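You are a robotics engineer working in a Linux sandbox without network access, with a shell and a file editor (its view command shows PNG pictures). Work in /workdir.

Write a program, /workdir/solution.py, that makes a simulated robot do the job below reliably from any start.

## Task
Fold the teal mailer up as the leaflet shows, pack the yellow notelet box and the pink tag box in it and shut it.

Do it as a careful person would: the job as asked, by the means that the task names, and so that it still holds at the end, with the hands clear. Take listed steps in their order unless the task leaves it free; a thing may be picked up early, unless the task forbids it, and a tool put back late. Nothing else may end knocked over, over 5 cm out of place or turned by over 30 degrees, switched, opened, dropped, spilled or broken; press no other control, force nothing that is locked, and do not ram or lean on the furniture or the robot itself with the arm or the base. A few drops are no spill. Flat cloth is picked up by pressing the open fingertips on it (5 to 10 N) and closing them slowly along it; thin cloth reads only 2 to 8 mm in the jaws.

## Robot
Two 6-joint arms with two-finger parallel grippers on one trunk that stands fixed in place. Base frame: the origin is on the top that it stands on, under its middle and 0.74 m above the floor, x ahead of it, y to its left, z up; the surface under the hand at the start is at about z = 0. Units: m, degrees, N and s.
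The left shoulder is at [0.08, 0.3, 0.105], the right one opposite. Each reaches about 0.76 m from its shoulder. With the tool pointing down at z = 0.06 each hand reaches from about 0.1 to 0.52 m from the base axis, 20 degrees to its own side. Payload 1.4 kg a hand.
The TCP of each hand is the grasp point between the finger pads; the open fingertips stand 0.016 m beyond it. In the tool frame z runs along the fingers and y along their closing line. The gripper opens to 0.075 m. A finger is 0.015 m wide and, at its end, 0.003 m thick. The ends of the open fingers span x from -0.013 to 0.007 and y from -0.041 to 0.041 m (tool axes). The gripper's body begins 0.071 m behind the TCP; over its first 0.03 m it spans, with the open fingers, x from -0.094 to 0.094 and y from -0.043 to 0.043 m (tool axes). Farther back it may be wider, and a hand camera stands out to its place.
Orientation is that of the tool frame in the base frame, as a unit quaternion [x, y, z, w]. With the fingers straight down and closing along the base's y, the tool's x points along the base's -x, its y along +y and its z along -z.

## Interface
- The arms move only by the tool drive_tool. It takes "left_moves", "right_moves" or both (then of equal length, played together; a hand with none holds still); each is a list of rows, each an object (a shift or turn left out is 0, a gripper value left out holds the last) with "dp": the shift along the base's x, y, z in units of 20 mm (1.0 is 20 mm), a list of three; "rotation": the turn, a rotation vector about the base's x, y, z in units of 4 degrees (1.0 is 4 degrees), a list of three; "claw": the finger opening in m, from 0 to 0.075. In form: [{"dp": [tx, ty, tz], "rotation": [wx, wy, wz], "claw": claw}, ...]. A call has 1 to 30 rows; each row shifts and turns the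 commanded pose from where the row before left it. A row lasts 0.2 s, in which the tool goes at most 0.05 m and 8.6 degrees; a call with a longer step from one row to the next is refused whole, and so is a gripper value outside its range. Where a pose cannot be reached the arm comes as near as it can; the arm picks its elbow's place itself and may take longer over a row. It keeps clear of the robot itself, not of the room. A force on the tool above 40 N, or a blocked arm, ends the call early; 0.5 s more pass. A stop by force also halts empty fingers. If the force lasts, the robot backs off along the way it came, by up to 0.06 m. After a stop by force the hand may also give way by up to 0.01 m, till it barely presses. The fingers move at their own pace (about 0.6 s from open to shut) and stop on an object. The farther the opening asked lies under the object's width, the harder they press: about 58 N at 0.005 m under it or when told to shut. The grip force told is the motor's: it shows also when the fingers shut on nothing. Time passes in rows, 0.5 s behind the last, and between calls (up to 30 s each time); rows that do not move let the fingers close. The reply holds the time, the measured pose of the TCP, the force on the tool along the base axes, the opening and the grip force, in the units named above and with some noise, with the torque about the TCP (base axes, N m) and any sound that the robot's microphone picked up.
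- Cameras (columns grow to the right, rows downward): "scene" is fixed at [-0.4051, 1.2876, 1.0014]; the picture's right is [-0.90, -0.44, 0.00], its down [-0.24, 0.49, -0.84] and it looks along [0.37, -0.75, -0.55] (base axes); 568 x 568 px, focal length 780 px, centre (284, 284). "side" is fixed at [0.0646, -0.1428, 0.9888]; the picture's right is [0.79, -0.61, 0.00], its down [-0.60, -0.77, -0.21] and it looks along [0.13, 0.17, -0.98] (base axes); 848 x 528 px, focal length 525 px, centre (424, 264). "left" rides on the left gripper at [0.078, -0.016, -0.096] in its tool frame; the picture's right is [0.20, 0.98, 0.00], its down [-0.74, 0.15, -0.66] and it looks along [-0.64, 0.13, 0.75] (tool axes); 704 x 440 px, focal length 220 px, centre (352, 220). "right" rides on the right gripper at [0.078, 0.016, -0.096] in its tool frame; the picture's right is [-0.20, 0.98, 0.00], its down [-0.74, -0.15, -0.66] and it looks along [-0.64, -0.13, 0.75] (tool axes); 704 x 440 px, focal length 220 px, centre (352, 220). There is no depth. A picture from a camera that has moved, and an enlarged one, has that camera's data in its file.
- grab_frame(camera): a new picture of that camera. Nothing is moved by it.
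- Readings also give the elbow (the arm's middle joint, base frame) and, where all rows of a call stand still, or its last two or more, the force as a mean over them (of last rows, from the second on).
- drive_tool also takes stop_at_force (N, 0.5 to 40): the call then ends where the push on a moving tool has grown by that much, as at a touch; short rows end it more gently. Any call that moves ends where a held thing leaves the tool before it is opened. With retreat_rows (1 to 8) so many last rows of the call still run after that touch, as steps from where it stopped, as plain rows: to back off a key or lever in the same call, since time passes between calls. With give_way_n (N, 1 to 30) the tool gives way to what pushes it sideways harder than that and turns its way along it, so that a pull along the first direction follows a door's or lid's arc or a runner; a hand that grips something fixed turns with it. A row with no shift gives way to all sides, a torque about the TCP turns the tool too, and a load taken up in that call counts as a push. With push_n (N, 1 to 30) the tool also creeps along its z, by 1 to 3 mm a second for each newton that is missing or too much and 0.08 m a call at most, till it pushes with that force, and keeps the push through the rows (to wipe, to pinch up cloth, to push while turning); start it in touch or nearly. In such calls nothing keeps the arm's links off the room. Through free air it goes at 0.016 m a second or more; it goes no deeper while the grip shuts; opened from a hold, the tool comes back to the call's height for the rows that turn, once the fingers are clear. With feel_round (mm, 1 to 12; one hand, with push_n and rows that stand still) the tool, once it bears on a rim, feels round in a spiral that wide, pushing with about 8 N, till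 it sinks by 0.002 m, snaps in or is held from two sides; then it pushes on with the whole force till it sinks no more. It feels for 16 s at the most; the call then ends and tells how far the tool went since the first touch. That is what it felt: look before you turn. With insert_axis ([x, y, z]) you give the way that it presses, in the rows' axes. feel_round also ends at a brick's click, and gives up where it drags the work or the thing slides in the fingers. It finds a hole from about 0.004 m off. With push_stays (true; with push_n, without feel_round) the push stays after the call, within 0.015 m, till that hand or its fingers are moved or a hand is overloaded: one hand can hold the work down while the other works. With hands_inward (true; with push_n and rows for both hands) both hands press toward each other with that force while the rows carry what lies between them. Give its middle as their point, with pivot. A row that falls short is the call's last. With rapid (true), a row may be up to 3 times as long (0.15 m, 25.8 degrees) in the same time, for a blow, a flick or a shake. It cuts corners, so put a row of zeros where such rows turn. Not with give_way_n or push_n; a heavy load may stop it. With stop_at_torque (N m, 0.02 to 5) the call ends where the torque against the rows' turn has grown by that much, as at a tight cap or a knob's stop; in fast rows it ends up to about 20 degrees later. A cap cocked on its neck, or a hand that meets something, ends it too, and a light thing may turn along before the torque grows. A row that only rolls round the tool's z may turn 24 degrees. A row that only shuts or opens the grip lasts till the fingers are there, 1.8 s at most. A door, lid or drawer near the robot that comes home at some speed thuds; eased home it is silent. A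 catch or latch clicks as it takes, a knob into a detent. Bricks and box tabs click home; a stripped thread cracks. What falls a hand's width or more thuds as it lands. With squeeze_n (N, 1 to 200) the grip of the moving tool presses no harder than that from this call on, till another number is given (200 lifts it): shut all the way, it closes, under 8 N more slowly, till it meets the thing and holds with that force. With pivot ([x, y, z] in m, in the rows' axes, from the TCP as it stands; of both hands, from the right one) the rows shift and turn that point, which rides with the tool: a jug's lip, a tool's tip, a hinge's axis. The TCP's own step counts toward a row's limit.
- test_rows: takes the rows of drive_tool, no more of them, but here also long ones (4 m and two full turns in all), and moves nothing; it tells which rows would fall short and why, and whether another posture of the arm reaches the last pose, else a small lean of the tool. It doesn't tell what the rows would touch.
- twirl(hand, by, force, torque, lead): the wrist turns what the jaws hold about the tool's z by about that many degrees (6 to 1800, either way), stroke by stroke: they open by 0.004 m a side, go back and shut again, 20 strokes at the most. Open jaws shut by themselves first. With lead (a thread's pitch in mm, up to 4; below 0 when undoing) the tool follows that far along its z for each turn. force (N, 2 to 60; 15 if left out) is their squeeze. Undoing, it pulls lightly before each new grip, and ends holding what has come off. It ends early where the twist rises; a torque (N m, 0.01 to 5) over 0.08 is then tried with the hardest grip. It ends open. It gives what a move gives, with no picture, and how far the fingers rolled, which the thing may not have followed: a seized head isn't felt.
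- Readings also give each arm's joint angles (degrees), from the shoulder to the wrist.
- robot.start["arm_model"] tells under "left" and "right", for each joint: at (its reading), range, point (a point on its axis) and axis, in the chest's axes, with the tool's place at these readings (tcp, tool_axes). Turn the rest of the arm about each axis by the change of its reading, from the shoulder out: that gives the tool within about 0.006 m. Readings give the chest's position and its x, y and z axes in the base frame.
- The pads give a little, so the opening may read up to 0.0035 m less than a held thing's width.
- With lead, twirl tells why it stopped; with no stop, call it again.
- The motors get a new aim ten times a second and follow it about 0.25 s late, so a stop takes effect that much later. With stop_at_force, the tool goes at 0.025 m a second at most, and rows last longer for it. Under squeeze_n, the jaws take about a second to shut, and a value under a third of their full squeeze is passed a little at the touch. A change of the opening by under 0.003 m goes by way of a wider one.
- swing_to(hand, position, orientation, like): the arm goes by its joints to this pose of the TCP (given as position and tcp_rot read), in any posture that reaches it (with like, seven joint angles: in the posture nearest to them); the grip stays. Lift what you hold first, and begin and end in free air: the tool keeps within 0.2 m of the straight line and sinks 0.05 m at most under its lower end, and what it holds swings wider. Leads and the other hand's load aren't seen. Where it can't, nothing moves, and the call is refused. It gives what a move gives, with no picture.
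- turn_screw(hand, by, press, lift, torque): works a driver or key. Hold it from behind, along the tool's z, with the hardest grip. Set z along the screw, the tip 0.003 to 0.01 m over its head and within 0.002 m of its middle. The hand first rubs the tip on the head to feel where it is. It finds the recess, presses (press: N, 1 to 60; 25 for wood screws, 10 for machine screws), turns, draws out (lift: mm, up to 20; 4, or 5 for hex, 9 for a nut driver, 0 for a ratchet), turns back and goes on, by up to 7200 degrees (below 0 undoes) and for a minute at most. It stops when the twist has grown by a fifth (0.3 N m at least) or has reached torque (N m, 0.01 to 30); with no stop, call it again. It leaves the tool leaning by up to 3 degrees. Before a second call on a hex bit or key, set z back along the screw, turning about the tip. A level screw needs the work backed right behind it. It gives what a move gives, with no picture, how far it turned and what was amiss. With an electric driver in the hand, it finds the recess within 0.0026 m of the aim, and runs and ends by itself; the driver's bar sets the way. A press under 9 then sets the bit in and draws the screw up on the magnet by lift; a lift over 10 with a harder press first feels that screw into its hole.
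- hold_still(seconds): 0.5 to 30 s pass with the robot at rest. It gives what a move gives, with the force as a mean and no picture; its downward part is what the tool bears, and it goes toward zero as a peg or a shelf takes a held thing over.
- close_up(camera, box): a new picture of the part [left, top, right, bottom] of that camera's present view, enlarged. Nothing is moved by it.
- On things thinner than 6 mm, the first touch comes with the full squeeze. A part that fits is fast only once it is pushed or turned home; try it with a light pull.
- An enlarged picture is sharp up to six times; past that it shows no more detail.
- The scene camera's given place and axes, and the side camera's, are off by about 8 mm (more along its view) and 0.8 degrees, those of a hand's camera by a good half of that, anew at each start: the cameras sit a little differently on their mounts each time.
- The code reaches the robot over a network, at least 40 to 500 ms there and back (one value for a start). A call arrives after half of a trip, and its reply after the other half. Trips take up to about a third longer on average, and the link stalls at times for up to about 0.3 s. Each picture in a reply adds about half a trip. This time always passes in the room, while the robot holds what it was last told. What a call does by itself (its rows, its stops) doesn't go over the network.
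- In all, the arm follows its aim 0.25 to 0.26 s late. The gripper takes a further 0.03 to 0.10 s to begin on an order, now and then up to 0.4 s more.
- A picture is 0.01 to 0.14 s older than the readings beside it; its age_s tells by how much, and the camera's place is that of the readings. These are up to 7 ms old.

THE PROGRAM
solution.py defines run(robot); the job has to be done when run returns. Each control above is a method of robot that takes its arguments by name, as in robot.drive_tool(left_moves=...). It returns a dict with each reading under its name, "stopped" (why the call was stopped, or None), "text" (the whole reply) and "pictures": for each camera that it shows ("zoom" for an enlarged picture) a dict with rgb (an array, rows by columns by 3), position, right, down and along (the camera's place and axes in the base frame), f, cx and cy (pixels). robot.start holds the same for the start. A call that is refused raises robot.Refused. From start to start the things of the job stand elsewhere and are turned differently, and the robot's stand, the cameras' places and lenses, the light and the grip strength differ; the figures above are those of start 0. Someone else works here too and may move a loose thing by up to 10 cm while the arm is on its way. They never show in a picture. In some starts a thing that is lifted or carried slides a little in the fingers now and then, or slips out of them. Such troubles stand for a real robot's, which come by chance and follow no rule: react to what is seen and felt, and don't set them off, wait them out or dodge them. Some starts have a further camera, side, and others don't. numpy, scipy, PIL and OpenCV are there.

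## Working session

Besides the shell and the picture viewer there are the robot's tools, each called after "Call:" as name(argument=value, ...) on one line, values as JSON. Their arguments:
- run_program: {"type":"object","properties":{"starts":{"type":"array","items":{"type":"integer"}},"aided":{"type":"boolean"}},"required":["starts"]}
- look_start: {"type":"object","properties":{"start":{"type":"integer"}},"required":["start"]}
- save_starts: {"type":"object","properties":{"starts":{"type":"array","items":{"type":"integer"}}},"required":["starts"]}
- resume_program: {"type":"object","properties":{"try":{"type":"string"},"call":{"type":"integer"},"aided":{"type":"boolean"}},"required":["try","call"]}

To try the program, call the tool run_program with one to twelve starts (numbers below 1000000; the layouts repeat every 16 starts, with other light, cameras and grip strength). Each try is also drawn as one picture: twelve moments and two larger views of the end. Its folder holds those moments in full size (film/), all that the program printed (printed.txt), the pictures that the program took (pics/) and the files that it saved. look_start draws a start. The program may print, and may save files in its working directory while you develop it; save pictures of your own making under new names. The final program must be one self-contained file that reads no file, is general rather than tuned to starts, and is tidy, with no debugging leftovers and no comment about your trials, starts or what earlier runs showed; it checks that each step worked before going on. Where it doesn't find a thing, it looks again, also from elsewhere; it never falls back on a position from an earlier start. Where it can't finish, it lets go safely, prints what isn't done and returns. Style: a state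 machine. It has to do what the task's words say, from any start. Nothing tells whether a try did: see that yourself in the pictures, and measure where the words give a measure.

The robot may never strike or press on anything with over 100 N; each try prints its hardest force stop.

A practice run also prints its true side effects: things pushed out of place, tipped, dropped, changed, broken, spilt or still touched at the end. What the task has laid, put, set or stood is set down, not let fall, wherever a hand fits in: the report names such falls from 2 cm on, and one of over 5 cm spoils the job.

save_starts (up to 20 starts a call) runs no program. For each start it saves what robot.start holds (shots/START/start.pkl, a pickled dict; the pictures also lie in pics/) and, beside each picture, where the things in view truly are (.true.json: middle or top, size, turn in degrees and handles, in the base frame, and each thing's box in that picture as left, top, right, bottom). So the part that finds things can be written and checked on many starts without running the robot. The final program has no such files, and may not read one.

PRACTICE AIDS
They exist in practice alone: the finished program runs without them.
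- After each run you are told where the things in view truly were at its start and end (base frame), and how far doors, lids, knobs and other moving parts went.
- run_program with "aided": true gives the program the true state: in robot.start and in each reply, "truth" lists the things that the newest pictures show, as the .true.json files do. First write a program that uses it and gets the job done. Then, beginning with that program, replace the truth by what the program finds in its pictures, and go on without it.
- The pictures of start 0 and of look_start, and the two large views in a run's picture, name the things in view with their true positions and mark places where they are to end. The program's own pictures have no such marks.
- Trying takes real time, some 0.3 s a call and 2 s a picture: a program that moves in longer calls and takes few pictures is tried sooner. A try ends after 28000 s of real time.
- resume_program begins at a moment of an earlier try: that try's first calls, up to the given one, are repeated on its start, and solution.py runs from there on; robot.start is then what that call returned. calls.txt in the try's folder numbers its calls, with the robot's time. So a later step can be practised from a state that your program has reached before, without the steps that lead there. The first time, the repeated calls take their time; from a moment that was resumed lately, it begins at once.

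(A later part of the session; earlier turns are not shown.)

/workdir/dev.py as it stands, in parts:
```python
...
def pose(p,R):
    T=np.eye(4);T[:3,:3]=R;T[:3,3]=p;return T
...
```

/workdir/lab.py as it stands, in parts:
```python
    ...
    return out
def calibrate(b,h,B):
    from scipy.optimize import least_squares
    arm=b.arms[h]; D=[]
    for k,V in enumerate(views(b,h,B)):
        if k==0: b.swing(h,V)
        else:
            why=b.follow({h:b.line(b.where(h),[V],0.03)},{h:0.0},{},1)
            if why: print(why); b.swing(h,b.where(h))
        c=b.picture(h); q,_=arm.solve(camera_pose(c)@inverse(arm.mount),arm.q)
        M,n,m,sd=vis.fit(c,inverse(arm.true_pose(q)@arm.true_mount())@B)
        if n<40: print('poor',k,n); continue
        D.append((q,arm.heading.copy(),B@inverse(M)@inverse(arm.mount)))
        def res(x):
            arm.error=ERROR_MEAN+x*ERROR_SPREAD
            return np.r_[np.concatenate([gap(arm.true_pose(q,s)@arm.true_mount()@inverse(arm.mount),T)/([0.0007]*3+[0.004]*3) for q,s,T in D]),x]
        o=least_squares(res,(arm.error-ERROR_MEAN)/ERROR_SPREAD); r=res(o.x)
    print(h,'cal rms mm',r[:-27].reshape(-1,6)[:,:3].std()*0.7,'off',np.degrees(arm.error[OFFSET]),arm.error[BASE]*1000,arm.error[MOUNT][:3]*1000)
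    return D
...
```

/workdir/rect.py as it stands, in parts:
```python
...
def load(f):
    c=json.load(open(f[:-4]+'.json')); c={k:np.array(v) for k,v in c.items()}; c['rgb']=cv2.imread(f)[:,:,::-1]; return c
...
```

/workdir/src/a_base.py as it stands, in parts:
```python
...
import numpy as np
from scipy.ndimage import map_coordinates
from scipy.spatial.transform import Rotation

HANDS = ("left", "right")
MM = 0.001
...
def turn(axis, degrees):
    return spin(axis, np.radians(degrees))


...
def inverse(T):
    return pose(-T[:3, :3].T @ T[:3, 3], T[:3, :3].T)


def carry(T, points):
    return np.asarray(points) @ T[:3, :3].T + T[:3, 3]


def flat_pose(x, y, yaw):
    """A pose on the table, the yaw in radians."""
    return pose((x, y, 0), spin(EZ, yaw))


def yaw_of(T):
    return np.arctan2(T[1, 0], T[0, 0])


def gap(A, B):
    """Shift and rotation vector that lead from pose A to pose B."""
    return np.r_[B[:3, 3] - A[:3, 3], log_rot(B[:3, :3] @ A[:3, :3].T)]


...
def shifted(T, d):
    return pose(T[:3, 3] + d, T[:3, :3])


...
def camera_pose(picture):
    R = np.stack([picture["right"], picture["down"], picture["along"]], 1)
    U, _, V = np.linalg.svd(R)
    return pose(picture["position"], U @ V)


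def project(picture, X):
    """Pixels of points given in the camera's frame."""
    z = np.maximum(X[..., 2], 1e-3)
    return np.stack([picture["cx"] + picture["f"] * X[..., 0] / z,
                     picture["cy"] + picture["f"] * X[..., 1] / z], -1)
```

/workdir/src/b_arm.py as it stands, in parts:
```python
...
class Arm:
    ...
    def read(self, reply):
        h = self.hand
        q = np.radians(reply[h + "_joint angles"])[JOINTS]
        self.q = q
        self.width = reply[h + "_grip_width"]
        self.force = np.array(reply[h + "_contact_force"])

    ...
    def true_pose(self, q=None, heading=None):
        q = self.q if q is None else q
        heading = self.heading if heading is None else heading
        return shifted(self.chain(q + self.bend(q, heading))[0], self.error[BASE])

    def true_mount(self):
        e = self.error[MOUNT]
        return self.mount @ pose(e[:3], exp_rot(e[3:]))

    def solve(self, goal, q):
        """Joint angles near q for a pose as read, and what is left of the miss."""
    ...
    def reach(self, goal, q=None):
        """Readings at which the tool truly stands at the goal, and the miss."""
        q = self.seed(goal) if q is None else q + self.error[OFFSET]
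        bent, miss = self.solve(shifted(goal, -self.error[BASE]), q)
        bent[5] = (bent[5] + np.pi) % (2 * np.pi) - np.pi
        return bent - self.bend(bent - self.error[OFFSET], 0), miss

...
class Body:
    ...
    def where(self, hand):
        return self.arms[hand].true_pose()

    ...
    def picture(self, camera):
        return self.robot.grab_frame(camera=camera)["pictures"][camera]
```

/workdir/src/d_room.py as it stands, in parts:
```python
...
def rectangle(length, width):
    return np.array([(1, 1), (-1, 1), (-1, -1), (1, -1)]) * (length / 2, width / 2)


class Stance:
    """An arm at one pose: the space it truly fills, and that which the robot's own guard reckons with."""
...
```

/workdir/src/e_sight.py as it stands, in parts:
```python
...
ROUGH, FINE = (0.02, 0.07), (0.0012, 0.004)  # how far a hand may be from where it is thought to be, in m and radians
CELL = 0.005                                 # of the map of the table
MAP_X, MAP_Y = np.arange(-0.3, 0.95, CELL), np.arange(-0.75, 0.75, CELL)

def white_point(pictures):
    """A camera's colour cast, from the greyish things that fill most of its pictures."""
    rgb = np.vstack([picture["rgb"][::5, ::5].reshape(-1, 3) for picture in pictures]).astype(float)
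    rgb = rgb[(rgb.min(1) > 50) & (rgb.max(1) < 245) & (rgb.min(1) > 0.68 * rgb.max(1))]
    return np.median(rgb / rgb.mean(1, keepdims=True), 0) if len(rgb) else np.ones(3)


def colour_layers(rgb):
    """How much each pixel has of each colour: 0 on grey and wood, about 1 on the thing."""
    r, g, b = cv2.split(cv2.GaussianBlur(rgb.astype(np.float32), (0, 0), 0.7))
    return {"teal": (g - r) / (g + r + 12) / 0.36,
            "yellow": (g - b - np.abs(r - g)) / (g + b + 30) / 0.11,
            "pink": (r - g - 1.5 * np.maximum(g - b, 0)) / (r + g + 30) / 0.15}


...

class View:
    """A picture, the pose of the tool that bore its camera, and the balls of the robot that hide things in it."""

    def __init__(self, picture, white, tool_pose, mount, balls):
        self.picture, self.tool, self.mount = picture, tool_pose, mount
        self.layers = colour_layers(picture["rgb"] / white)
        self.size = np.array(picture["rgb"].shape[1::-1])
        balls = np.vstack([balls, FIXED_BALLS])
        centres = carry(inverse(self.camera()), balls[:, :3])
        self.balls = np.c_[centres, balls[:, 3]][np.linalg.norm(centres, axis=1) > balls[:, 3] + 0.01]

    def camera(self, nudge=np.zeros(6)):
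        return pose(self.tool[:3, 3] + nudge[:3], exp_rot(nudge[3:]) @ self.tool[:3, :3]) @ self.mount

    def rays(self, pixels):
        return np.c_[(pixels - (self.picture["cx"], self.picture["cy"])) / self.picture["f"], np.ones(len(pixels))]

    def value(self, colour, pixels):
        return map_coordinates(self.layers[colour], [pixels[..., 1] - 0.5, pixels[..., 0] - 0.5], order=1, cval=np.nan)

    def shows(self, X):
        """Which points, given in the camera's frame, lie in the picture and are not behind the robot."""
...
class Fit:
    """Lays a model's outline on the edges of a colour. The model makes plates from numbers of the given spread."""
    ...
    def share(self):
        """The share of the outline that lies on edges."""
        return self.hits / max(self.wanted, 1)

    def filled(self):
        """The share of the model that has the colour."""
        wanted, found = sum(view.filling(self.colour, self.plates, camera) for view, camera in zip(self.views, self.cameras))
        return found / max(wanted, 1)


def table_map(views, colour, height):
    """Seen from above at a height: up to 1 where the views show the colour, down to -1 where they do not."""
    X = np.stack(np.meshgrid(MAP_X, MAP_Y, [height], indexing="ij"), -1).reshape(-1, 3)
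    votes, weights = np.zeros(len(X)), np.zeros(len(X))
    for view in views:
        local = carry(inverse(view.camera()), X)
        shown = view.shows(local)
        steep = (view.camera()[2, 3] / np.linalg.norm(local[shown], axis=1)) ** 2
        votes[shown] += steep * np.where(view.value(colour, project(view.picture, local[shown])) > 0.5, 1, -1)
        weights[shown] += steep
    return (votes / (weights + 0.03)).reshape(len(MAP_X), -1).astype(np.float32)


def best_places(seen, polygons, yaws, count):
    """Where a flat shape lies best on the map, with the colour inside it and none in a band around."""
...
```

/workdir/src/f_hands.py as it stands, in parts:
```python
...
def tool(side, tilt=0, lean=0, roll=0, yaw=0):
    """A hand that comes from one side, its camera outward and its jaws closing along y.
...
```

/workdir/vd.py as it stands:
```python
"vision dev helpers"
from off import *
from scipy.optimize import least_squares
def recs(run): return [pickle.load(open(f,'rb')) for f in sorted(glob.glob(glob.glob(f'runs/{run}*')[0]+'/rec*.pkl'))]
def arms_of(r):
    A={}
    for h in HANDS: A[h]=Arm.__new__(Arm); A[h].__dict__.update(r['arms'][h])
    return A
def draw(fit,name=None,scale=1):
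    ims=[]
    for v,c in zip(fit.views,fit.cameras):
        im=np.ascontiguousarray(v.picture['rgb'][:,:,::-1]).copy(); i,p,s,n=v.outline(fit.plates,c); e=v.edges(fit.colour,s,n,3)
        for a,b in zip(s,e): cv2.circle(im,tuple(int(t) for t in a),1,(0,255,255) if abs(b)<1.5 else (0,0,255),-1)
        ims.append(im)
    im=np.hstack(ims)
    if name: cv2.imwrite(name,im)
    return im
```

```bash
cd /workdir && python - <<'E'
import re
s=open('src/a_base.py').read()
s=s.replace("from scipy.ndimage import map_coordinates\n","from scipy.ndimage import map_coordinates\nfrom scipy.optimize import least_squares\n")
open('src/a_base.py','w').write(s)
s=open('src/e_sight.py').read()
s=s.replace('''class View:
    """A picture, the pose of the tool that bore its camera, and the balls of the robot that hide things in it."""

    def __init__(self, picture, white, tool_pose, mount, balls):
        self.picture, self.tool, self.mount = picture, tool_pose, mount
        self.layers''','''class View:
    """A picture, where it was taken from, and the balls of the robot that hide things in it."""

    def __init__(self, picture, white, balls, arm=None, correction=np.eye(4)):
        self.picture, self.arm = picture, arm
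        self.tool, self.mount = camera_pose(picture) @ correction, np.eye(4)
        if arm:
            self.posture = arm.solve(self.tool @ inverse(arm.mount), arm.q)[0], arm.heading
            self.update()
        self.layers''')
s=s.replace('''    def camera(self, nudge=np.zeros(6)):''','''    def update(self):
        self.tool, self.mount = self.arm.true_pose(*self.posture), self.arm.true_mount()

    def camera(self, nudge=np.zeros(6)):''')
s+='''

def flat_blank(place):
    return [(place, panel.corners, CARD * MM) for panel in PANELS.values()]


def sighting(view, place):
    """The tool's pose in the flat blank's frame as a view shows it, with a weight for its misses, or None."""
    fit = Fit([view], "teal", lambda _: flat_blank(place), [], ROUGH, (36, 30, 20, 12, 8, 5, 4, 3))
    if fit.hits < 40 or fit.share() < 0.7:
        return None
    doubt = 4 * np.linalg.inv(fit.sureness + np.eye(6)) * np.outer(fit.scale, fit.scale)
    weight = np.linalg.inv(np.linalg.cholesky(doubt + np.diag(np.repeat((0.0007, 0.004), 3) ** 2)))
    return view, inverse(place) @ fit.cameras[0] @ inverse(view.arm.mount), weight


def calibrate(arms, views, place):
    """Finds what the arms' readings miss from views of the flat blank. Returns its place and the views that fit."""
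    def placed(x):
        for arm, error in zip(arms, x[3:].reshape(2, -1)):
            arm.error = ERROR_MEAN + error * ERROR_SPREAD
        return place @ flat_pose(*(x[:3] * (0.05, 0.05, 0.2)))

    def misses(x):
        blank = placed(x)
        return np.concatenate([x] + [weight @ gap(view.arm.true_pose(*view.posture) @ view.arm.true_mount() @
                                                  inverse(view.arm.mount), blank @ seen)
                                     for view, seen, weight in sightings])

    for _ in range(2):
        sightings = [found for found in (sighting(view, place) for view in views) if found]
        first = np.concatenate([np.zeros(3)] + [(arm.error - ERROR_MEAN) / ERROR_SPREAD for arm in arms])
        best = least_squares(misses, first, loss="cauchy", f_scale=3, ftol=1e-3, max_nfev=12).x
        left = np.linalg.norm(misses(best)[len(best):].reshape(-1, 6), axis=1)
        place = placed(best)
        for view in views:
            view.update()
    return place, [found[0] for found, miss in zip(sightings, left) if miss < 6]
'''
open('src/e_sight.py','w').write(s)
s=open('vd.py').read()
s+='''
def views_of(R,A=None):
    W={h:white_point([r['picture'] for r in R if r['cam']==h]) for h in {r['cam'] for r in R}}; V=[]
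    A=A or arms_of(R[0])
    for r in R:
        a=arms_of(r); balls=np.vstack([Stance(b,b.q,b.width).true for b in a.values()])
        arm=A.get(r['cam'])
        if arm: arm.q,arm.heading=a[r['cam']].q,a[r['cam']].heading
        V.append(View(r['picture'],W[r['cam']],balls,arm))
    return A,V
def surveyed(run):
    R=recs(run)[:8]; A,V=views_of(R)
    P=best_places(table_map(V,'teal',0.003),[p.corners for p in PANELS.values()],range(0,360,5),3)
    B,good=calibrate([A[h] for h in HANDS],V,P[0]); return R,A,V,B,good
RUNS=[f'069_start{n}' for n in (16,17,18,19,20,21,23,24,26,27,29,30)]+['067_start31']
'''
open('vd.py','w').write(s)
E
cat > d5.py <<'E'
from vd import *
import time
for run in RUNS:
    t=time.time(); R,A,V,B,good=surveyed(run); d=inverse(R[0]['B'])@B
    print(run,np.round(d[:2,3]*1000),round(np.degrees(yaw_of(d)),1),[sum(v.arm is A[h] for v in good) for h in HANDS],round(time.time()-t,1))
    pickle.dump((R,A,V,B),open(f'/tmp/sv_{run[-2:]}.pkl','wb'))
S=pickle.load(open('runs/067_start31/s0.pkl','rb')); C=arms_of(S); Bt=R[0]['B']
for h in HANDS:
    for p in [(-140,60),(140,-60),(90,120),(-90,120),(0,-110),(80,220),(-80,220)]:
        T=Bt@at((*p,0),tool(1,10,0,90)); q,m=C[h].reach(T)
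        if m<1e-3: g=gap(inverse(Bt)@C[h].true_pose(q,0),inverse(B)@A[h].true_pose(q,0)); print(h,p,np.round(g[:3]*1000),np.round(np.degrees(g[3:]),1))
E
python d5.py
```

```text
Traceback (most recent call last):
  File "/workdir/d5.py", line 4, in <module>
    t=time.time(); R,A,V,B,good=surveyed(run); d=inverse(R[0]['B'])@B
                                ~~~~~~~~^^^^^
  File "/workdir/vd.py", line 31, in surveyed
    B,good=calibrate([A[h] for h in HANDS],V,P[0]); return R,A,V,B,good
           ~~~~~~~~~^^^^^^^^^^^^^^^^^^^^^^^^^^^^^^
  File "/workdir/lab.py", line 25, in calibrate
    arm=b.arms[h]; D=[]
        ^^^^^^
AttributeError: 'list' object has no attribute 'arms'
```

```bash
cd /workdir && sed -i 's/^def calibrate(b,h,B):/def calibrate_truth(b,h,B):/' lab.py && python d5.py
```

```text
069_start16 [4. 8.] -1.1 [4, 2] 3.5
069_start17 [-3.  1.] 0.0 [4, 3] 3.5
069_start18 [-1. 12.] -0.4 [4, 3] 3.5
069_start19 [ 2. -8.] 0.3 [3, 4] 3.5
069_start20 [ -0. -13.] -0.2 [2, 4] 3.4
069_start21 [1. 7.] 0.0 [4, 3] 3.5
069_start23 [ 2. -1.] -0.2 [3, 4] 3.4
069_start24 [-0.  6.] 0.2 [2, 4] 3.2
069_start26 [-10.  -3.] -0.4 [1, 4] 3.2
069_start27 [ 5. -2.] 0.6 [3, 4] 3.6
069_start29 [-2. -1.] 0.6 [4, 1] 3.4
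069_start30 [-5.  3.] 0.1 [4, 1] 3.2
067_start31 [-2.  4.] -0.7 [4, 3] 3.7
left (-140, 60) [-4.  3.  3.] [0.4 0.6 0.2]
left (140, -60) [-4. -3.  3.] [-0.2  0.6  0.2]
left (90, 120) [-4.  1.  3.] [0.5 0.6 0.2]
left (-90, 120) [-4.  3.  3.] [0.5 0.6 0.2]
left (0, -110) [-5. -1.  3.] [-0.   0.7  0.2]
left (80, 220) [-2.  3.  2.] [0.8 0.4 0.2]
left (-80, 220) [-2.  4.  3.] [0.7 0.5 0.2]
right (-140, 60) [2. 0. 4.] [ 0.  -0.4 -0.2]
right (90, 120) [1. 4. 5.] [ 0.1 -0.4 -0.2]
right (-90, 120) [1. 1. 4.] [ 0.1 -0.4 -0.2]
right (0, -110) [4. 1. 5.] [-0.1 -0.5 -0.2]
right (80, 220) [-1.  4.  5.] [ 0.2 -0.3 -0.2]
right (-80, 220) [-1.  2.  4.] [ 0.2 -0.3 -0.2]
```

```bash
cd /workdir && cat > d6.py <<'E'
from vd import *
import time
def box_model(size,T):
    L,W,H=size; plates=[(T@pose((0,0,H)),rectangle(L,W),0.0)]
    for k in range(4):
        plates.append((T@pose(R=turn(EZ,90*k))@pose((0,-size[1-k%2]/2,H/2),turn(EX,90)),rectangle(size[k%2],H),0.0))
    return plates
ims=[]
for run in RUNS:
    n=int(run[-2:]); R,A,V,B=pickle.load(open(f'/tmp/sv_{n}.pkl','rb')); print(n,end=' ')
    for name,size in BOXES.items():
        col=name.split()[0]; m=table_map(V,col,size[2]*.7); P=best_places(m,[rectangle(*size[:2])],range(0,180,10),3)
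        t=R[-1]['T'].get(name); 
        if t is None: print('no truth',end=' '); continue
        Tt=B@inverse(R[0]['B'])@flat_pose(*t['centre'][:2],np.radians(t['yaw']))
        print('|',col,end=' ')
        for p in P:
            d=inverse(Tt)@p; print(np.round(d[:2,3]*1000).astype(int),round((np.degrees(yaw_of(d))+90)%180-90),end=' ')
        c=(Tt[:2,3]-(MAP_X[0],MAP_Y[0]))/CELL; im=cv2.cvtColor(((m+1)*127).astype(np.uint8),cv2.COLOR_GRAY2BGR); cv2.circle(im,(int(c[1]),int(c[0])),16,(0,0,255)); ims.append(cv2.resize(im[::-1,::-1],None,fx=.75,fy=.75))
    print()
ims+=[ims[0]*0]*(-len(ims)%6); cv2.imwrite('v/a.png',np.vstack([np.hstack(ims[k:k+6]) for k in range(0,len(ims),6)]))
E
python d6.py
```

```text
16 | yellow [3 1] -2 [7 4] -32 [ 6 -3] 28 | pink [-1  1] 6 [-1  1] -24 [-4  4] 36 
17 | yellow [1 0] -4 [1 0] 26 [3 6] -34 | pink [ 0 -1] -2 [-3  3] 28 [2 5] -32 
18 | yellow [3 5] -4 | pink [-3  0] -1 [ 1 -2] 29 [-3  0] -31 
19 | yellow | pink [-3  0] -3 [-3  0] 27 [4 9] -33 
20 | yellow [-2 -2] 62 [ 1 -6] 32 [ 5 -2] 2 | pink [  6 -10] -3 [  6 -10] -13 [ 11 -10] -43 
21 | yellow [ 0 -4] 0 [ 0 -4] -10 [ 5 -4] 30 | pink [ 22 -10] 70 [ 3 -1] -10 [23  1] -80 
23 | yellow [-4 -2] 0 | pink [1 0] -6 [-4 -2] 24 [3 6] -36 
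24 | yellow [19 -3] 85 [-1  1] 5 [15 -8] 55 | pink [3 5] -12 [3 5] 18 [10 14] -42 
26 | yellow [-1 -2] 1 [ 3 -5] 31 [3 2] -29 | pink [ -2 -24] 5 [  1 -19] 35 
27 | yellow [ 3 -3] -4 [3 2] -34 [-2  2] 26 | pink [14 -4] 49 [20 16] 79 [ 8 -6] 19 
29 | yellow [ 2 10] -6 [ 8 20] -36 [-5 12] 24 | pink [-12   8] 42 [-7  2] 12 [-19  -7] 72 
30 | yellow [6 0] -1 [6 0] 29 [6 0] -31 | pink 
31 | yellow [0 2] -3 [ 4 -3] 27 [15  1] 57 | pink [-3 -2] 2 [4 0] -28 [ 6 -7] 32 
```

View /workdir/v/a.png

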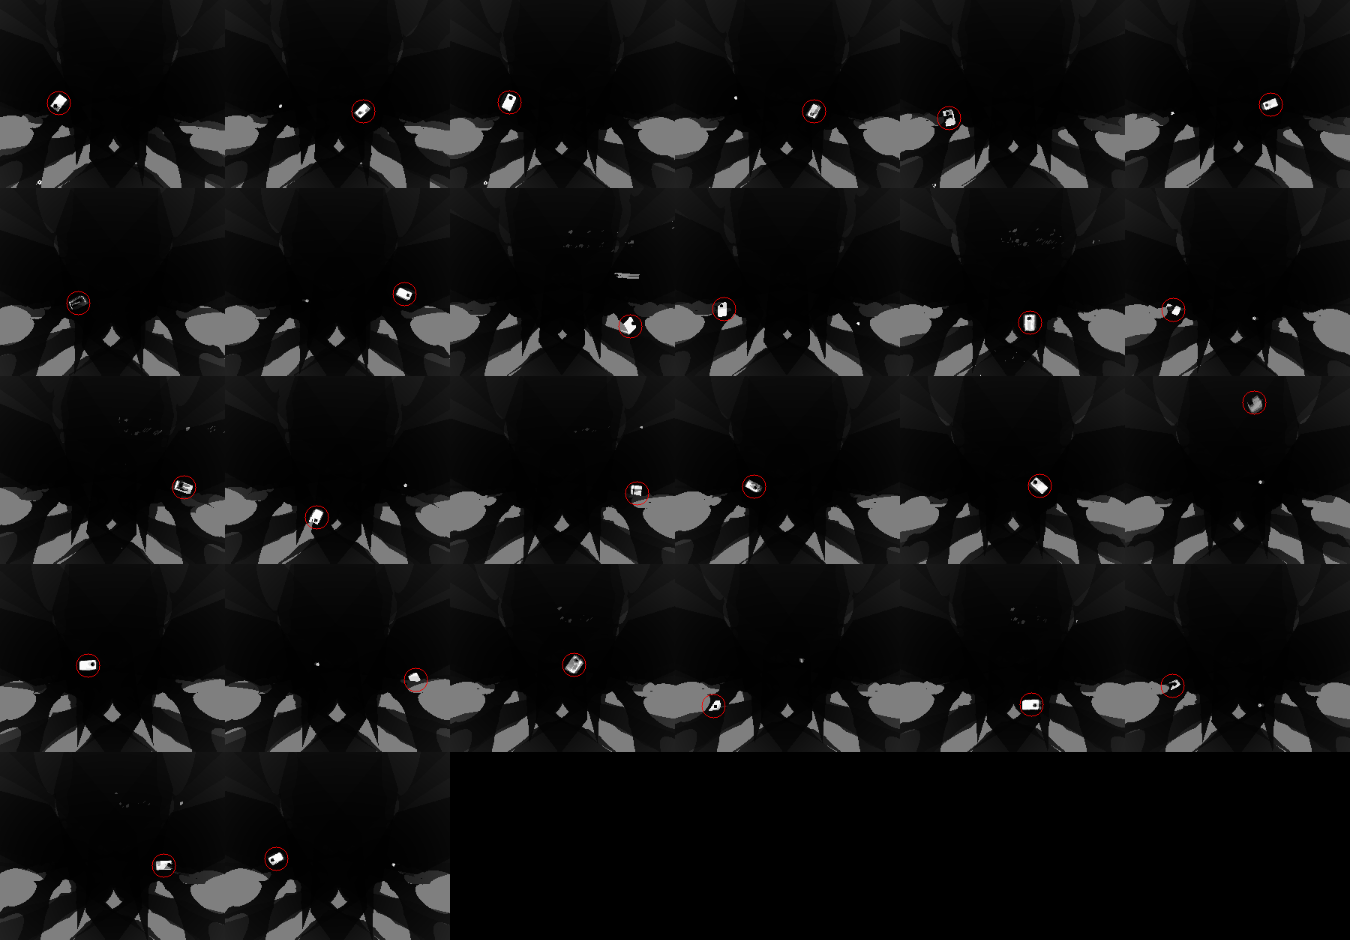

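```bash
cd /workdir && cat > d7.py <<'E'
from vd import *
ims=[]
for name,size in BOXES.items():
  for run in RUNS:
    n=int(run[-2:]); R,A,V,B=pickle.load(open(f'/tmp/sv_{n}.pkl','rb'))
    t=R[-1]['T'][name]; Tt=B@inverse(R[0]['B'])@flat_pose(*t['centre'][:2],np.radians(t['yaw']))
    G=carry(Tt,np.array([(x,y,size[2]) for x in np.linspace(-.4,.4,9)*size[0] for y in np.linspace(-.4,.4,5)*size[1]]))
    best=max(V,key=lambda v:v.shows(carry(inverse(v.camera()),G)).mean()/np.linalg.norm(v.camera()[:3,3]-Tt[:3,3]))
    px=project(best.picture,carry(inverse(best.camera()),G)); px=px[best.shows(carry(inverse(best.camera()),G))].astype(int)
    W=white_point([v.picture for v in V if v.arm is best.arm]); rgb=best.picture['rgb']
    c=np.median(rgb[px[:,1],px[:,0]],0); print(name[:4],n,c,np.round(c/W),round(float(np.median(best.layers[name.split()[0]][px[:,1],px[:,0]])),2))
    u,v=px.mean(0).astype(int); ims.append(cv2.resize(np.pad(rgb,((60,60),(60,60),(0,0)))[v:v+120,u:u+120,::-1],(180,180)))
ims+=[ims[0]*0]*(-len(ims)%7); cv2.imwrite('v/a.png',np.vstack([np.hstack(ims[k:k+7]) for k in range(0,len(ims),7)]))
E
python d7.py
```

```text
yell 16 [200. 188. 144.] [205. 187. 141.] 0.74
yell 17 [234. 213. 151.] [225. 210. 160.] 0.86
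yell 18 [201.  189.5 147.5] [208. 189. 143.] 0.55
yell 19 [232. 225. 196.] [216. 225. 211.] 0.12
yell 20 [255.  243.5 172.5] [253. 241. 175.] 1.12
yell 21 [249. 235. 174.] [247. 233. 176.] 0.95
yell 23 [249. 249. 204.] [244. 244. 213.] 0.46
yell 24 [228.  227.5 179. ] [225. 222. 185.] 0.61
yell 26 [245. 232. 175.] [235. 229. 185.] 0.82
yell 27 [195. 181. 126.] [196. 177. 129.] 0.82
yell 29 [255. 246. 190.] [255. 246. 189.] 0.93
yell 30 [232. 206. 145.] [223. 206. 151.] 0.88
yell 31 [202. 183. 129.] [191. 180. 140.] 0.71
pink 16 [204. 146. 171.] [210. 146. 166.] 1.1
pink 17 [233. 156. 162.] [215. 156. 177.] 1.0
pink 18 [151. 104. 124.] [155. 105. 120.] 1.17
pink 19 [201. 144. 161.] [206. 141. 161.] 1.13
pink 20 [174. 123. 130.] [167. 122. 136.] 1.1
pink 21 [121.  62.  73.] [118.  61.  76.] 1.11
pink 23 [139.  94. 100.] [137.  92. 105.] 1.19
pink 24 [255. 222. 232.] [251. 217. 241.] 0.45
pink 26 [247. 207. 213.] [237. 204. 225.] 0.51
pink 27 [210. 151. 163.] [210. 147. 168.] 1.11
pink 29 [175.5 127.  145.5] [174. 127. 147.] 0.6
pink 30 [165.5 119.5 128.5] [159. 119. 135.] 0.36
pink 31 [231. 165. 164.] [212. 165. 181.] 0.78
```

View /workdir/v/a.png

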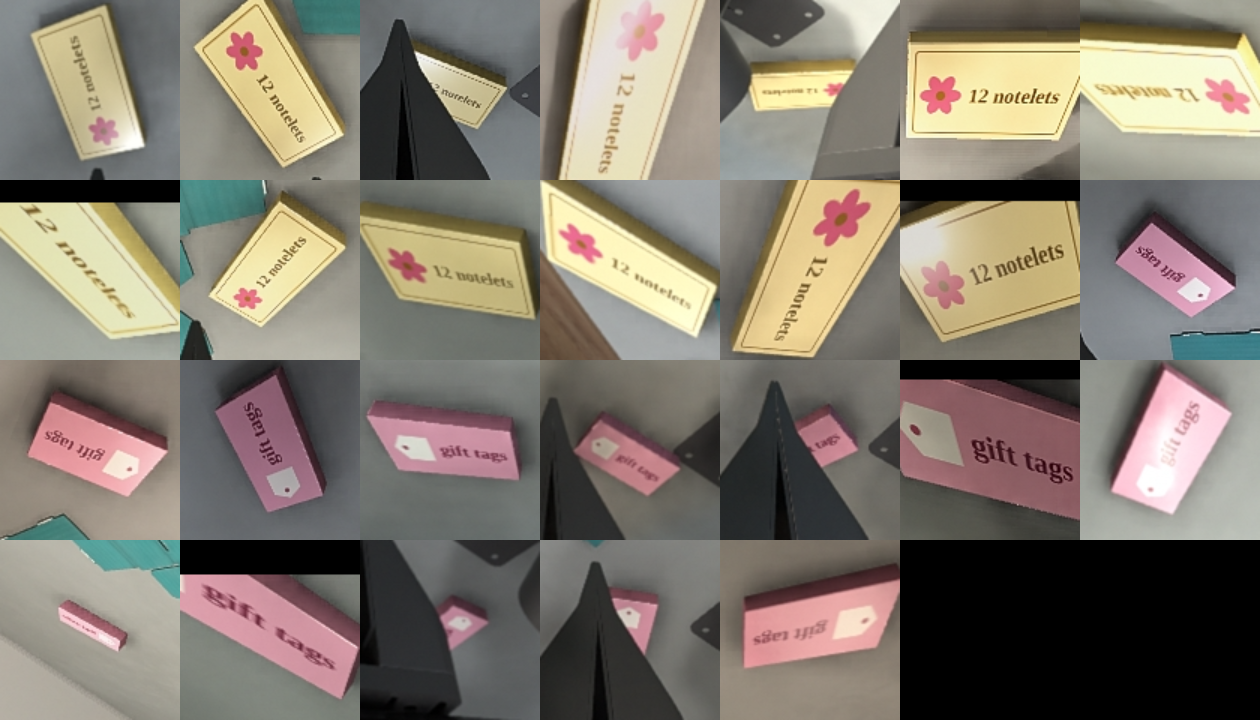

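```bash
cd /workdir && cat > d8.py <<'E'
from vd import *
ims=[];acc=[]
def board(t): 
    w,d,h=t['size']; return flat_pose(*t['centre'][:2],np.radians(t['yaw']))@pose((0,0,h/2),turn(EX,np.degrees(np.arctan2(h,d))))
for n in (16,17,18,19,27,26):
    R,A,V,B=pickle.load(open(f'/tmp/sv_{n}.pkl','rb')); t=R[-1]['T']['mailer leaflet']; T=B@inverse(R[0]['B'])@board(t); print(n,t['centre'],t['yaw'],t['size'])
    X=np.stack(np.meshgrid(np.arange(-250,250)*MM,np.arange(200,-200,-1)*MM,[0.003]),-1).reshape(-1,3); X=carry(T,X)
    v=max(V,key=lambda v:v.shows(carry(inverse(v.camera()),X[::50])).mean())
    px=project(v.picture,carry(inverse(v.camera()),X)).reshape(400,500,2).astype(np.float32)
    ims.append(cv2.remap(v.picture['rgb'][:,:,::-1].copy(),px[...,0]-.5,px[...,1]-.5,cv2.INTER_LINEAR))
cv2.imwrite('v/a.png',np.vstack([np.hstack(ims[:3]),np.hstack(ims[3:])]))
E
python d8.py
```

```text
16 [0.577, 0.103, 0.133] -78.0 [0.42, 0.193, 0.265]
17 [0.549, 0.079, 0.133] -92.0 [0.42, 0.193, 0.265]
18 [0.574, 0.209, 0.133] -77.0 [0.42, 0.193, 0.265]
19 [0.546, -0.058, 0.133] -79.0 [0.42, 0.193, 0.265]
27 [0.538, -0.169, 0.133] -77.0 [0.42, 0.193, 0.265]
26 [0.5, 0.182, 0.133] 8.0 [0.42, 0.193, 0.265]
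```

View /workdir/v/a.png

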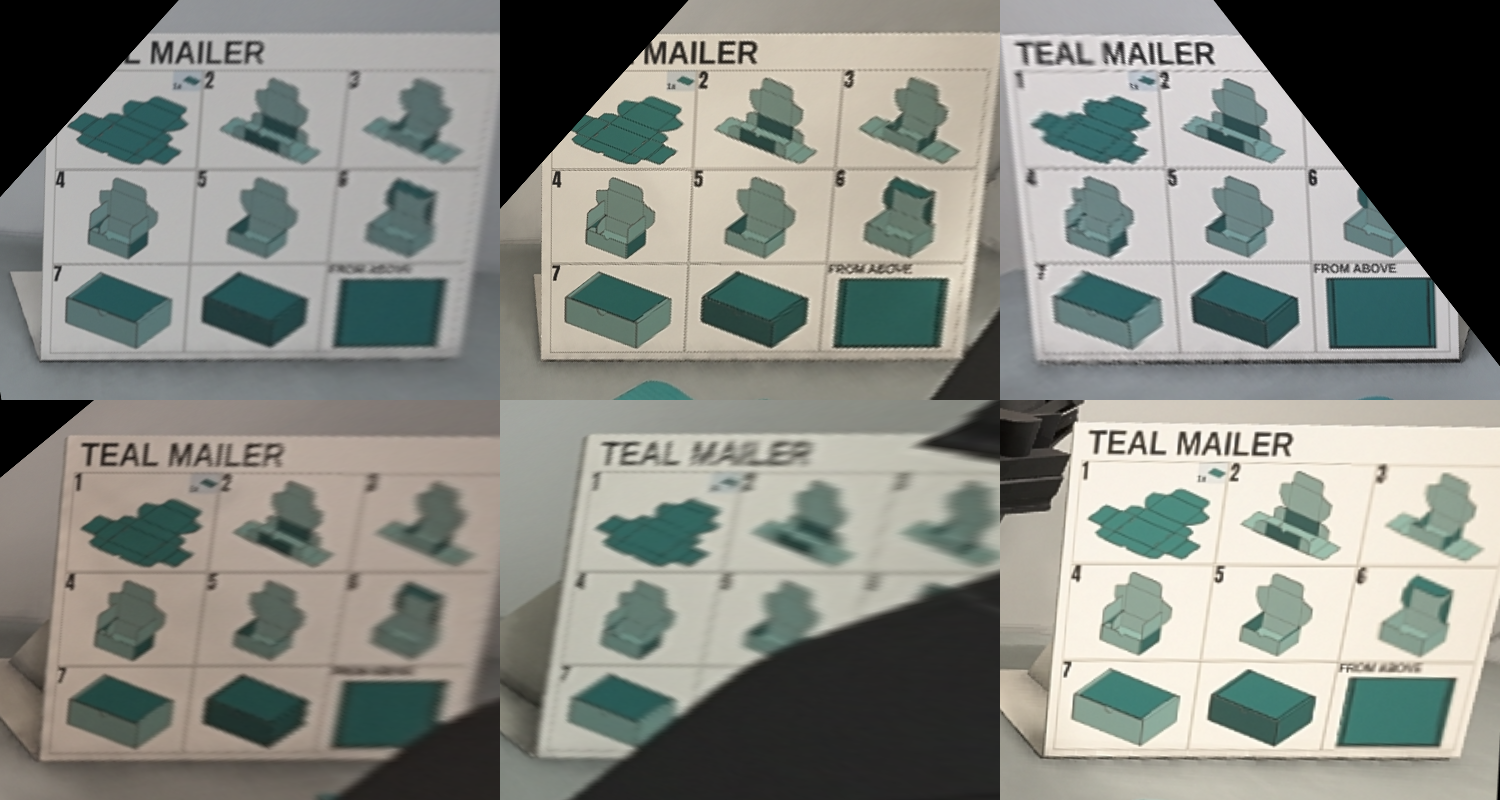

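```bash
cd /workdir && cat > d8.py <<'E'
from vd import *
ims=[];acc=[]
def board(t): 
    w,d,h=t['size']; return flat_pose(*t['centre'][:2],np.radians(t['yaw']))@pose((0,-d/2,0),turn(EX,70))
for n in (16,17,18,19,27,26):
    R,A,V,B=pickle.load(open(f'/tmp/sv_{n}.pkl','rb')); t=R[-1]['T']['mailer leaflet']; T=B@inverse(R[0]['B'])@board(t)
    X=np.stack(np.meshgrid(np.arange(-250,250)*MM,np.arange(300,-20,-1)*MM,[0.0]),-1).reshape(-1,3); X=carry(T,X)
    v=max(V,key=lambda v:v.shows(carry(inverse(v.camera()),X[::50])).mean())
    px=project(v.picture,carry(inverse(v.camera()),X)).reshape(320,500,2).astype(np.float32)
    im=cv2.remap(v.picture['rgb'][:,:,::-1].copy(),px[...,0]-.5,px[...,1]-.5,cv2.INTER_LINEAR)
    m=(np.nan_to_num(v.value('teal',px))>.22).astype(np.uint8); m=cv2.morphologyEx(m,cv2.MORPH_OPEN,np.ones((5,5)))
    k,l,st,c=cv2.connectedComponentsWithStats(m)
    print(n,sorted((300-s[1]-s[3]//2,s[0]+s[2]//2-250,s[2],s[3]) for s in st[1:].tolist() if s[4]>800))
    for x in range(0,500,50): im[:,x]//=2
    for y in range(0,320,50): im[y]//=2
    ims.append(im)
cv2.imwrite('v/a.png',np.vstack([np.hstack(ims[:3]),np.hstack(ims[3:])]))
E
python d8.py
```

```text
16 [(52, 124, 109, 67), (55, -137, 98, 69), (55, -7, 99, 70), (138, -146, 56, 62), (139, -20, 50, 59), (142, 107, 51, 59), (210, -153, 93, 50), (215, -31, 77, 54), (215, 89, 74, 50)]
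17 [(52, 129, 112, 67), (55, -4, 101, 70), (56, -135, 99, 69), (138, -14, 52, 60), (139, -140, 56, 63), (141, 115, 55, 62), (210, -141, 87, 49), (212, -22, 77, 49), (215, 100, 77, 53)]
18 [(50, 135, 106, 65), (53, 3, 102, 69), (54, -131, 97, 65), (130, 135, 50, 52), (134, -122, 53, 58), (134, 9, 56, 60), (207, -108, 97, 51), (210, 17, 75, 53)]
19 [(52, 114, 115, 68), (56, -15, 96, 68), (57, -144, 94, 67), (139, -163, 50, 58), (140, -41, 44, 55), (143, 82, 47, 55), (210, -178, 88, 48), (215, -60, 73, 51), (215, 55, 68, 47)]
27 [(50, 126, 88, 68), (54, 2, 101, 72), (56, -128, 97, 68), (138, 133, 61, 64), (139, -121, 55, 61), (139, 6, 58, 63), (210, -111, 93, 50), (216, 9, 76, 59)]
26 [(119, -219, 63, 112)]
```

View /workdir/v/a.png

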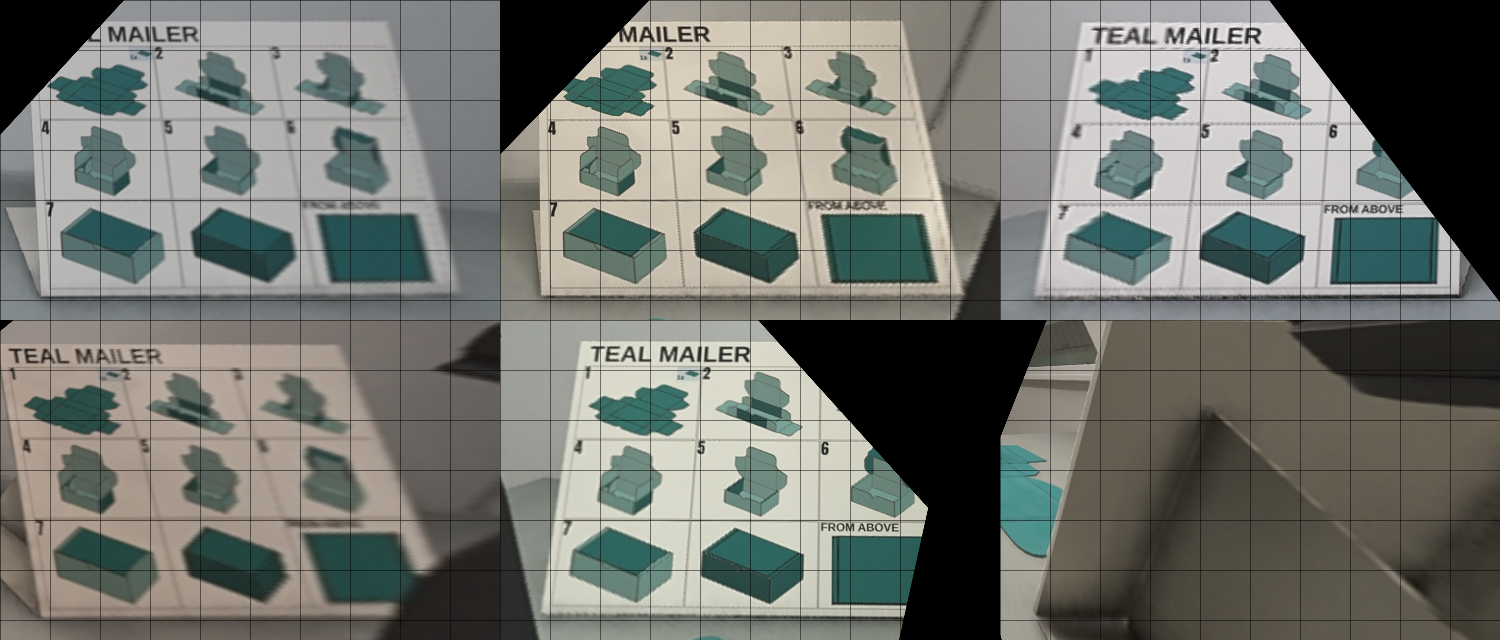

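```bash
cd /workdir && sed -i 's/turn(EX,70)/turn(EX,60)/; s/for n in (16,17,18,19,27,26)/for n in (16,17,18,19,27,16)/' d8.py && python d8.py
```

```text
16 [(51, 136, 100, 67), (54, -133, 101, 70), (54, 2, 100, 70), (141, -134, 61, 68), (142, 1, 56, 65), (145, 136, 53, 65), (223, -134, 107, 59), (229, 1, 82, 65), (229, 135, 78, 61)]
17 [(51, 137, 105, 68), (55, -133, 101, 69), (55, 2, 103, 71), (142, -134, 61, 69), (142, 1, 57, 65), (144, 138, 58, 68), (223, -130, 99, 59), (225, 2, 84, 58), (229, 137, 82, 64)]
18 [(51, 132, 107, 67), (54, -3, 103, 71), (55, -139, 97, 67), (137, 128, 53, 57), (141, -141, 54, 65), (141, -4, 57, 66), (222, -140, 105, 58), (227, -3, 84, 63)]
19 [(50, 136, 104, 67), (54, -133, 95, 66), (54, 1, 95, 66), (140, -135, 53, 65), (141, -3, 48, 61), (143, 132, 45, 62), (221, -135, 103, 58), (227, -2, 79, 62), (227, 130, 71, 57)]
27 [(49, 128, 92, 68), (54, 1, 104, 72), (56, -133, 98, 68), (141, 137, 64, 70), (142, -134, 57, 68), (142, 1, 61, 70), (223, -131, 104, 58), (230, 2, 87, 71)]
16 [(51, 136, 100, 67), (54, -133, 101, 70), (54, 2, 100, 70), (141, -134, 61, 68), (142, 1, 56, 65), (145, 136, 53, 65), (223, -134, 107, 59), (229, 1, 82, 65), (229, 135, 78, 61)]
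```

```bash
cd /workdir && python - <<'E'
s=open('src/e_sight.py').read()
s=s.replace('''    return {"teal": (g - r) / (g + r + 12) / 0.36,
            "yellow": (g - b - np.abs(r - g)) / (g + b + 30) / 0.11,
            "pink": (r - g - 1.5 * np.maximum(g - b, 0)) / (r + g + 30) / 0.15}''','''    light = (r + g + b) / np.percentile((r + g + b)[::4, ::4], 60)
    return {"teal": (g - r) / (g + r + 12) / 0.36,
            "yellow": (g - b - 1.5 * np.maximum(np.abs(r - g - 0.3 * (g - b)) - 8, 0)) / (g + b + 30) / 0.1,
            "pink": (r - g - 1.5 * np.maximum(g - b, 0)) / (r + g + 30) / 0.11,
            "plain": ((light > 0.45) & (light < 1.3)).astype(np.float32)}''')
s=s.replace('''    """How much each pixel has of each colour: 0 on grey and wood, about 1 on the thing."""''','''    """How much each pixel has of each colour: 0 on grey and wood, about 1 on the thing. Plain is not dark nor glare."""''')
s=s.replace('''def table_map(views, colour, height):''','''def table_map(views, colour, height, least=0.45):''')
s=s.replace('''        steep = (view.camera()[2, 3] / np.linalg.norm(local[shown], axis=1)) ** 2
        votes[shown] += steep * np.where(view.value(colour, project(view.picture, local[shown])) > 0.5, 1, -1)
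        weights[shown] += steep
''','''        pixels = project(view.picture, local[shown])
        vote = np.where(view.value(colour, pixels) > least, 1, -view.value("plain", pixels))
        steep = (view.camera()[2, 3] / np.linalg.norm(local[shown], axis=1)) ** 2
        votes[shown] += steep * vote
        weights[shown] += steep * np.abs(vote)
''')
s=s.replace('''def flat_blank(place):''','''def leaflet_plates(views):
    """The leaflet's leaning board and its prop, found by its three rows of teal drawings. None if it is not in view."""
    yaws, columns = np.radians(np.arange(0, 360, 3)), np.arange(-202.5, 203, 15)
    scores, half = np.zeros((len(yaws), len(MAP_X), len(MAP_Y)), np.float32), 55
    # the way up the board, and the width of the drawings there
    for up, width in ((8, 0), (35, 90), (70, 90), (98, 0), (125, 60), (160, 30), (186, 0), (215, 90), (240, 30), (270, 0)):
        seen = np.pad(np.maximum(table_map(views, "teal", up * MM * LEANING[2, 1], 0.2), 0), half)
        signs = np.where(np.abs((columns + 67.5) % 135 - 67.5) < width / 2, 1, -1)
        for score, yaw in zip(scores, yaws):
            points = carry(flat_pose(0, 0, yaw) @ LEANING, np.outer(columns, EX) + up * EY) * MM
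            for sign, (i, j) in zip(signs, np.round(points[:, :2] / CELL).astype(int) + half):
                score += sign * seen[i:i + len(MAP_X), j:j + len(MAP_Y)]
    k, i, j = np.unravel_index(np.argmax(scores), scores.shape)
    if scores[k, i, j] < 25:
        return None
    foot = flat_pose(MAP_X[i], MAP_Y[j], yaws[k])
    return {"leaflet": (foot @ LEANING, rectangle(0.42, 0.306) + (0, 0.153), 0.001),
            "prop": (foot @ pose((0, 0.195, 0), turn(EX, 120)), rectangle(0.42, 0.195) + (0, 0.0975), 0.001)}, scores[k,i,j]


def flat_blank(place):''')
s=s.replace('''MAP_X, MAP_Y =''','''LEANING = pose(R=turn(EX, 60))               # the leaflet's board, from its foot
MAP_X, MAP_Y =''')
open('src/e_sight.py','w').write(s)
E
python d5.py >/dev/null; cat > d8.py <<'E'
from vd import *
import time
for run in RUNS:
    n=int(run[-2:]); R,A,V,B=pickle.load(open(f'/tmp/sv_{n}.pkl','rb')); t=R[-1]['T'].get('mailer leaflet'); t0=time.time(); L=leaflet_plates(V)
    if L is None: print(n,None); continue
    T=B@inverse(R[0]['B'])@flat_pose(*t['centre'][:2],np.radians(t['yaw']))@pose((0,-.0965,0)); d=inverse(T)@L[0]['leaflet'][0]
    print(n,np.round(d[:2,3]*1000),round(np.degrees(yaw_of(d))),round(L[1]),round(time.time()-t0,1))
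E
python d8.py; python d6.py
```

```text
16 [-0.  5.] 1 58 4.7
17 [ 1. -1.] -1 57 4.4
18 [ 0. -1.] -1 58 4.6
19 [1. 2.] 1 58 4.7
16 | yellow [-1 -2] -2 [-190  288] -52 [ 2 -6] 28 | pink [-1  1] -4 [-1  1] 26 [-1  1] -34 
17 | yellow [1 0] 6 [377 461] -64 [1 0] -24 | pink [ 0 -1] -2 [ 0 -1] 28 [-3  3] -32 
18 | yellow [2 0] -4 [ 5 10] -24 [393 235] 76 | pink [-3  0] -1 [ 1 -2] -31 [-3  0] 29 
19 | yellow [-1 -2] 4 [118 452] -26 [490 268] -36 | pink [-3  0] -3 [-3  0] 27 [2 3] -33 
20 | yellow [1 1] 52 [ 5 -2] 32 [-2  5] 82 | pink [  6 -10] -3 [  6 -10] -13 [  6 -10] 27 
21 | yellow [ 0 -4] 0 [5 1] -10 [-20  -4] 90 | pink [1 3] 0 [15 -7] 40 [20 -6] 70 
23 | yellow [-1  4] 10 [4 6] -20 [16 16] -70 | pink [1 0] -6 [1 0] 24 [3 6] -36 
24 | yellow [256 810] -85 [393  84] 5 [257 805] -55 | pink [6 1] -2 [-1  3] 28 [3 5] -32 
26 | yellow [-1 -2] 1 [294 359] -49 [397 303] 31 | pink [  4 -15] 25 [  8 -18] 55 [  1 -19] -5 
27 | yellow [-2 -3] -4 [-375  442] -84 [-380  442] -54 | pink [14 -4] 49 [ 3 -3] 19 [13 14] 89 
29 | yellow [1 3] -6 [1 3] 24 [1 3] 34 | pink [-12   3] 22 [-17   3] 52 [-7  2] -8 
30 | yellow [1 0] -1 [-585  227] -31 [6 0] 29 | pink [-2 -3] 1 [-9  6] 31 [-9 -5] -29 
31 | yellow [-1 -3] -3 [-1 -3] 27 [ -38 -391] 87 | pink [-3 -2] 2 [ 1 -4] -28 [-3 -2] 32 Traceback (most recent call last):
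  File "/workdir/d8.py", line 6, in <module>
    T=B@inverse(R[0]['B'])@flat_pose(*t['centre'][:2],np.radians(t['yaw']))@pose((0,-.0965,0)); d=inverse(T)@L[0]['leaflet'][0]
                                      ~^^^^^^^^^^
TypeError: 'NoneType' object is not subscriptable
```

```bash
cd /workdir && sed -i 's/    if L is None: print(n,None); continue/    if L is None or t is None: print(n,L and round(L[1])); continue/' d8.py && python d8.py | tail -9 | tr '\n' ';'; cat >> src/e_sight.py <<'E'


def box_faces(size, T):
    """The top and the four sides of a box as plates."""
    return [(T @ pose(size[2] * EZ), rectangle(*size[:2]), 0.0)] + [
        (T @ pose(R=turn(EZ, 90 * k)) @ pose((0, -size[1 - k % 2] / 2, size[2] / 2), turn(EX, 90)),
         rectangle(size[k % 2], size[2]), 0.0) for k in range(4)]


def box_place(views, colour, size, height=0.0):
    """Where a box of this colour and size lies at a height, or None if the views do not show it."""
    found = []
    for guess in best_places(table_map(views, colour, height + size[2]), [rectangle(*size[:2])], range(0, 180, 10), 6):
        def placed(x):
            return shifted(guess @ flat_pose(*x), height * EZ)

        near = [view for view in views if view.shows(carry(inverse(view.camera()), [guess[:3, 3]]))[0]]
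        fit = Fit(near, colour, lambda x: box_faces(size, placed(x)), (0.02, 0.02, 0.4), (0.003, 0.01))
        found.append((fit.share() * min(fit.filled(), 0.7) * min(fit.hits, 60), placed(fit.numbers), fit))
    return sorted(found,key=lambda f:-f[0])
E
cat > d6.py <<'E'
from vd import *
import time
for run in RUNS:
    n=int(run[-2:]); R,A,V,B=pickle.load(open(f'/tmp/sv_{n}.pkl','rb')); print(n,end=' '); t0=time.time()
    for name,size in BOXES.items():
        col=name.split()[0]; t=R[-1]['T'].get(name); Tt=B@inverse(R[0]['B'])@flat_pose(*t['centre'][:2],np.radians(t['yaw']))
        print('|',col[0],end=' '); F=box_place(V,col,size)
        for k,(s,p,f) in enumerate(F):
            d=inverse(Tt)@p
            if k==0 or np.linalg.norm(d[:2,3])>.03: print(np.round(d[:2,3]*1000).astype(int),round((np.degrees(yaw_of(d))+90)%180-90),f's{s:.0f} {f.hits}/{f.wanted} {f.filled():.1f}' if k==0 else f's{s:.0f}',end='; ')
    print(round(time.time()-t0))
E
python d6.py
```

```text
20 45;21 26;23 None;24 29;26 None;27 [-1. -1.] -2 55 4.1;29 None;30 36;31 36;16 | y [-1  1] 0 s33 347/436 0.9; [ -96 -413] -53 s7; [-172  295] 37 s3; [-217  284] -30 s1; | p [1 0] 0 s39 423/452 0.9; 3
17 | y [-1  2] 0 s37 380/432 0.9; [365 493] 87 s9; [368 492] 87 s7; [399 471] -79 s2; | p [ 3 -3] 0 s34 275/340 0.9; 3
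18 | y [ 3 -2] -1 s17 76/184 0.7; [ 23 -22] 89 s11; [383 234] 76 s3; [313 -38] -70 s0; | p [0 1] 1 s37 423/486 0.9; 3
19 | y [ 3 -4] 0 s10 278/550 0.3; [520 259] -26 s9; [168 455] -29 s7; [ 27 479] -27 s5; [ 365 -341] 76 s0; [477 274] 24 s0; | p [1 1] 1 s35 316/378 0.9; 3
20 | y [22  1] 0 s24 55/88 1.0; [-456  -41] -34 s1; [-17 319] -52 s0; | p [ 6 -6] -1 s40 123/129 0.9; [ 21 -30] 85 s22; 2
21 | y [-1 -3] 0 s20 253/541 0.9; | p [ 3 -4] 1 s30 65/92 0.7; [ 24 -20] 81 s8; 3
23 | y [-4  2] -1 s25 227/377 0.9; | p [ 1 -1] 0 s41 165/169 0.9; 3
24 | y [-1 -1] 0 s19 83/182 0.9; [342 192] -2 s9; [384  92] -27 s5; [267 782] -45 s1; [270 806] 87 s0; | p [4 2] 0 s34 448/546 0.9; 4
26 | y [1 1] 0 s33 534/681 0.9; [382 303] 37 s13; [296 354] -49 s10; [296 354] -49 s9; [411 317] -83 s7; | p [4 4] -1 s17 237/504 0.6; 4
27 | y [ 0 -4] 0 s41 466/479 0.9; [-380  407] 87 s10; [-382  413] 84 s8; [-387  427] -64 s3; | p [-2 -1] 0 s21 59/118 1.0; 2
29 | y [-1  2] 0 s32 448/587 0.7; [ 79 507] 36 s5; [ 47 794] -72 s0; | p [2 0] 0 s27 62/91 0.7; [-33 -11] 48 s7; 3
30 | y [0 4] 0 s40 253/268 0.9; [ 24 -20] 90 s14; [-575  222] -31 s0; [-591  202] 89 s0; [-596  202] 79 s0; | p [4 0] 0 s10 57/165 0.5; 2
31 | y [-2 -1] 1 s30 303/430 0.8; [-407 -181] 89 s6; [-407 -182] -90 s5; | p [ 0 -1] 0 s33 291/375 0.9; 3
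```

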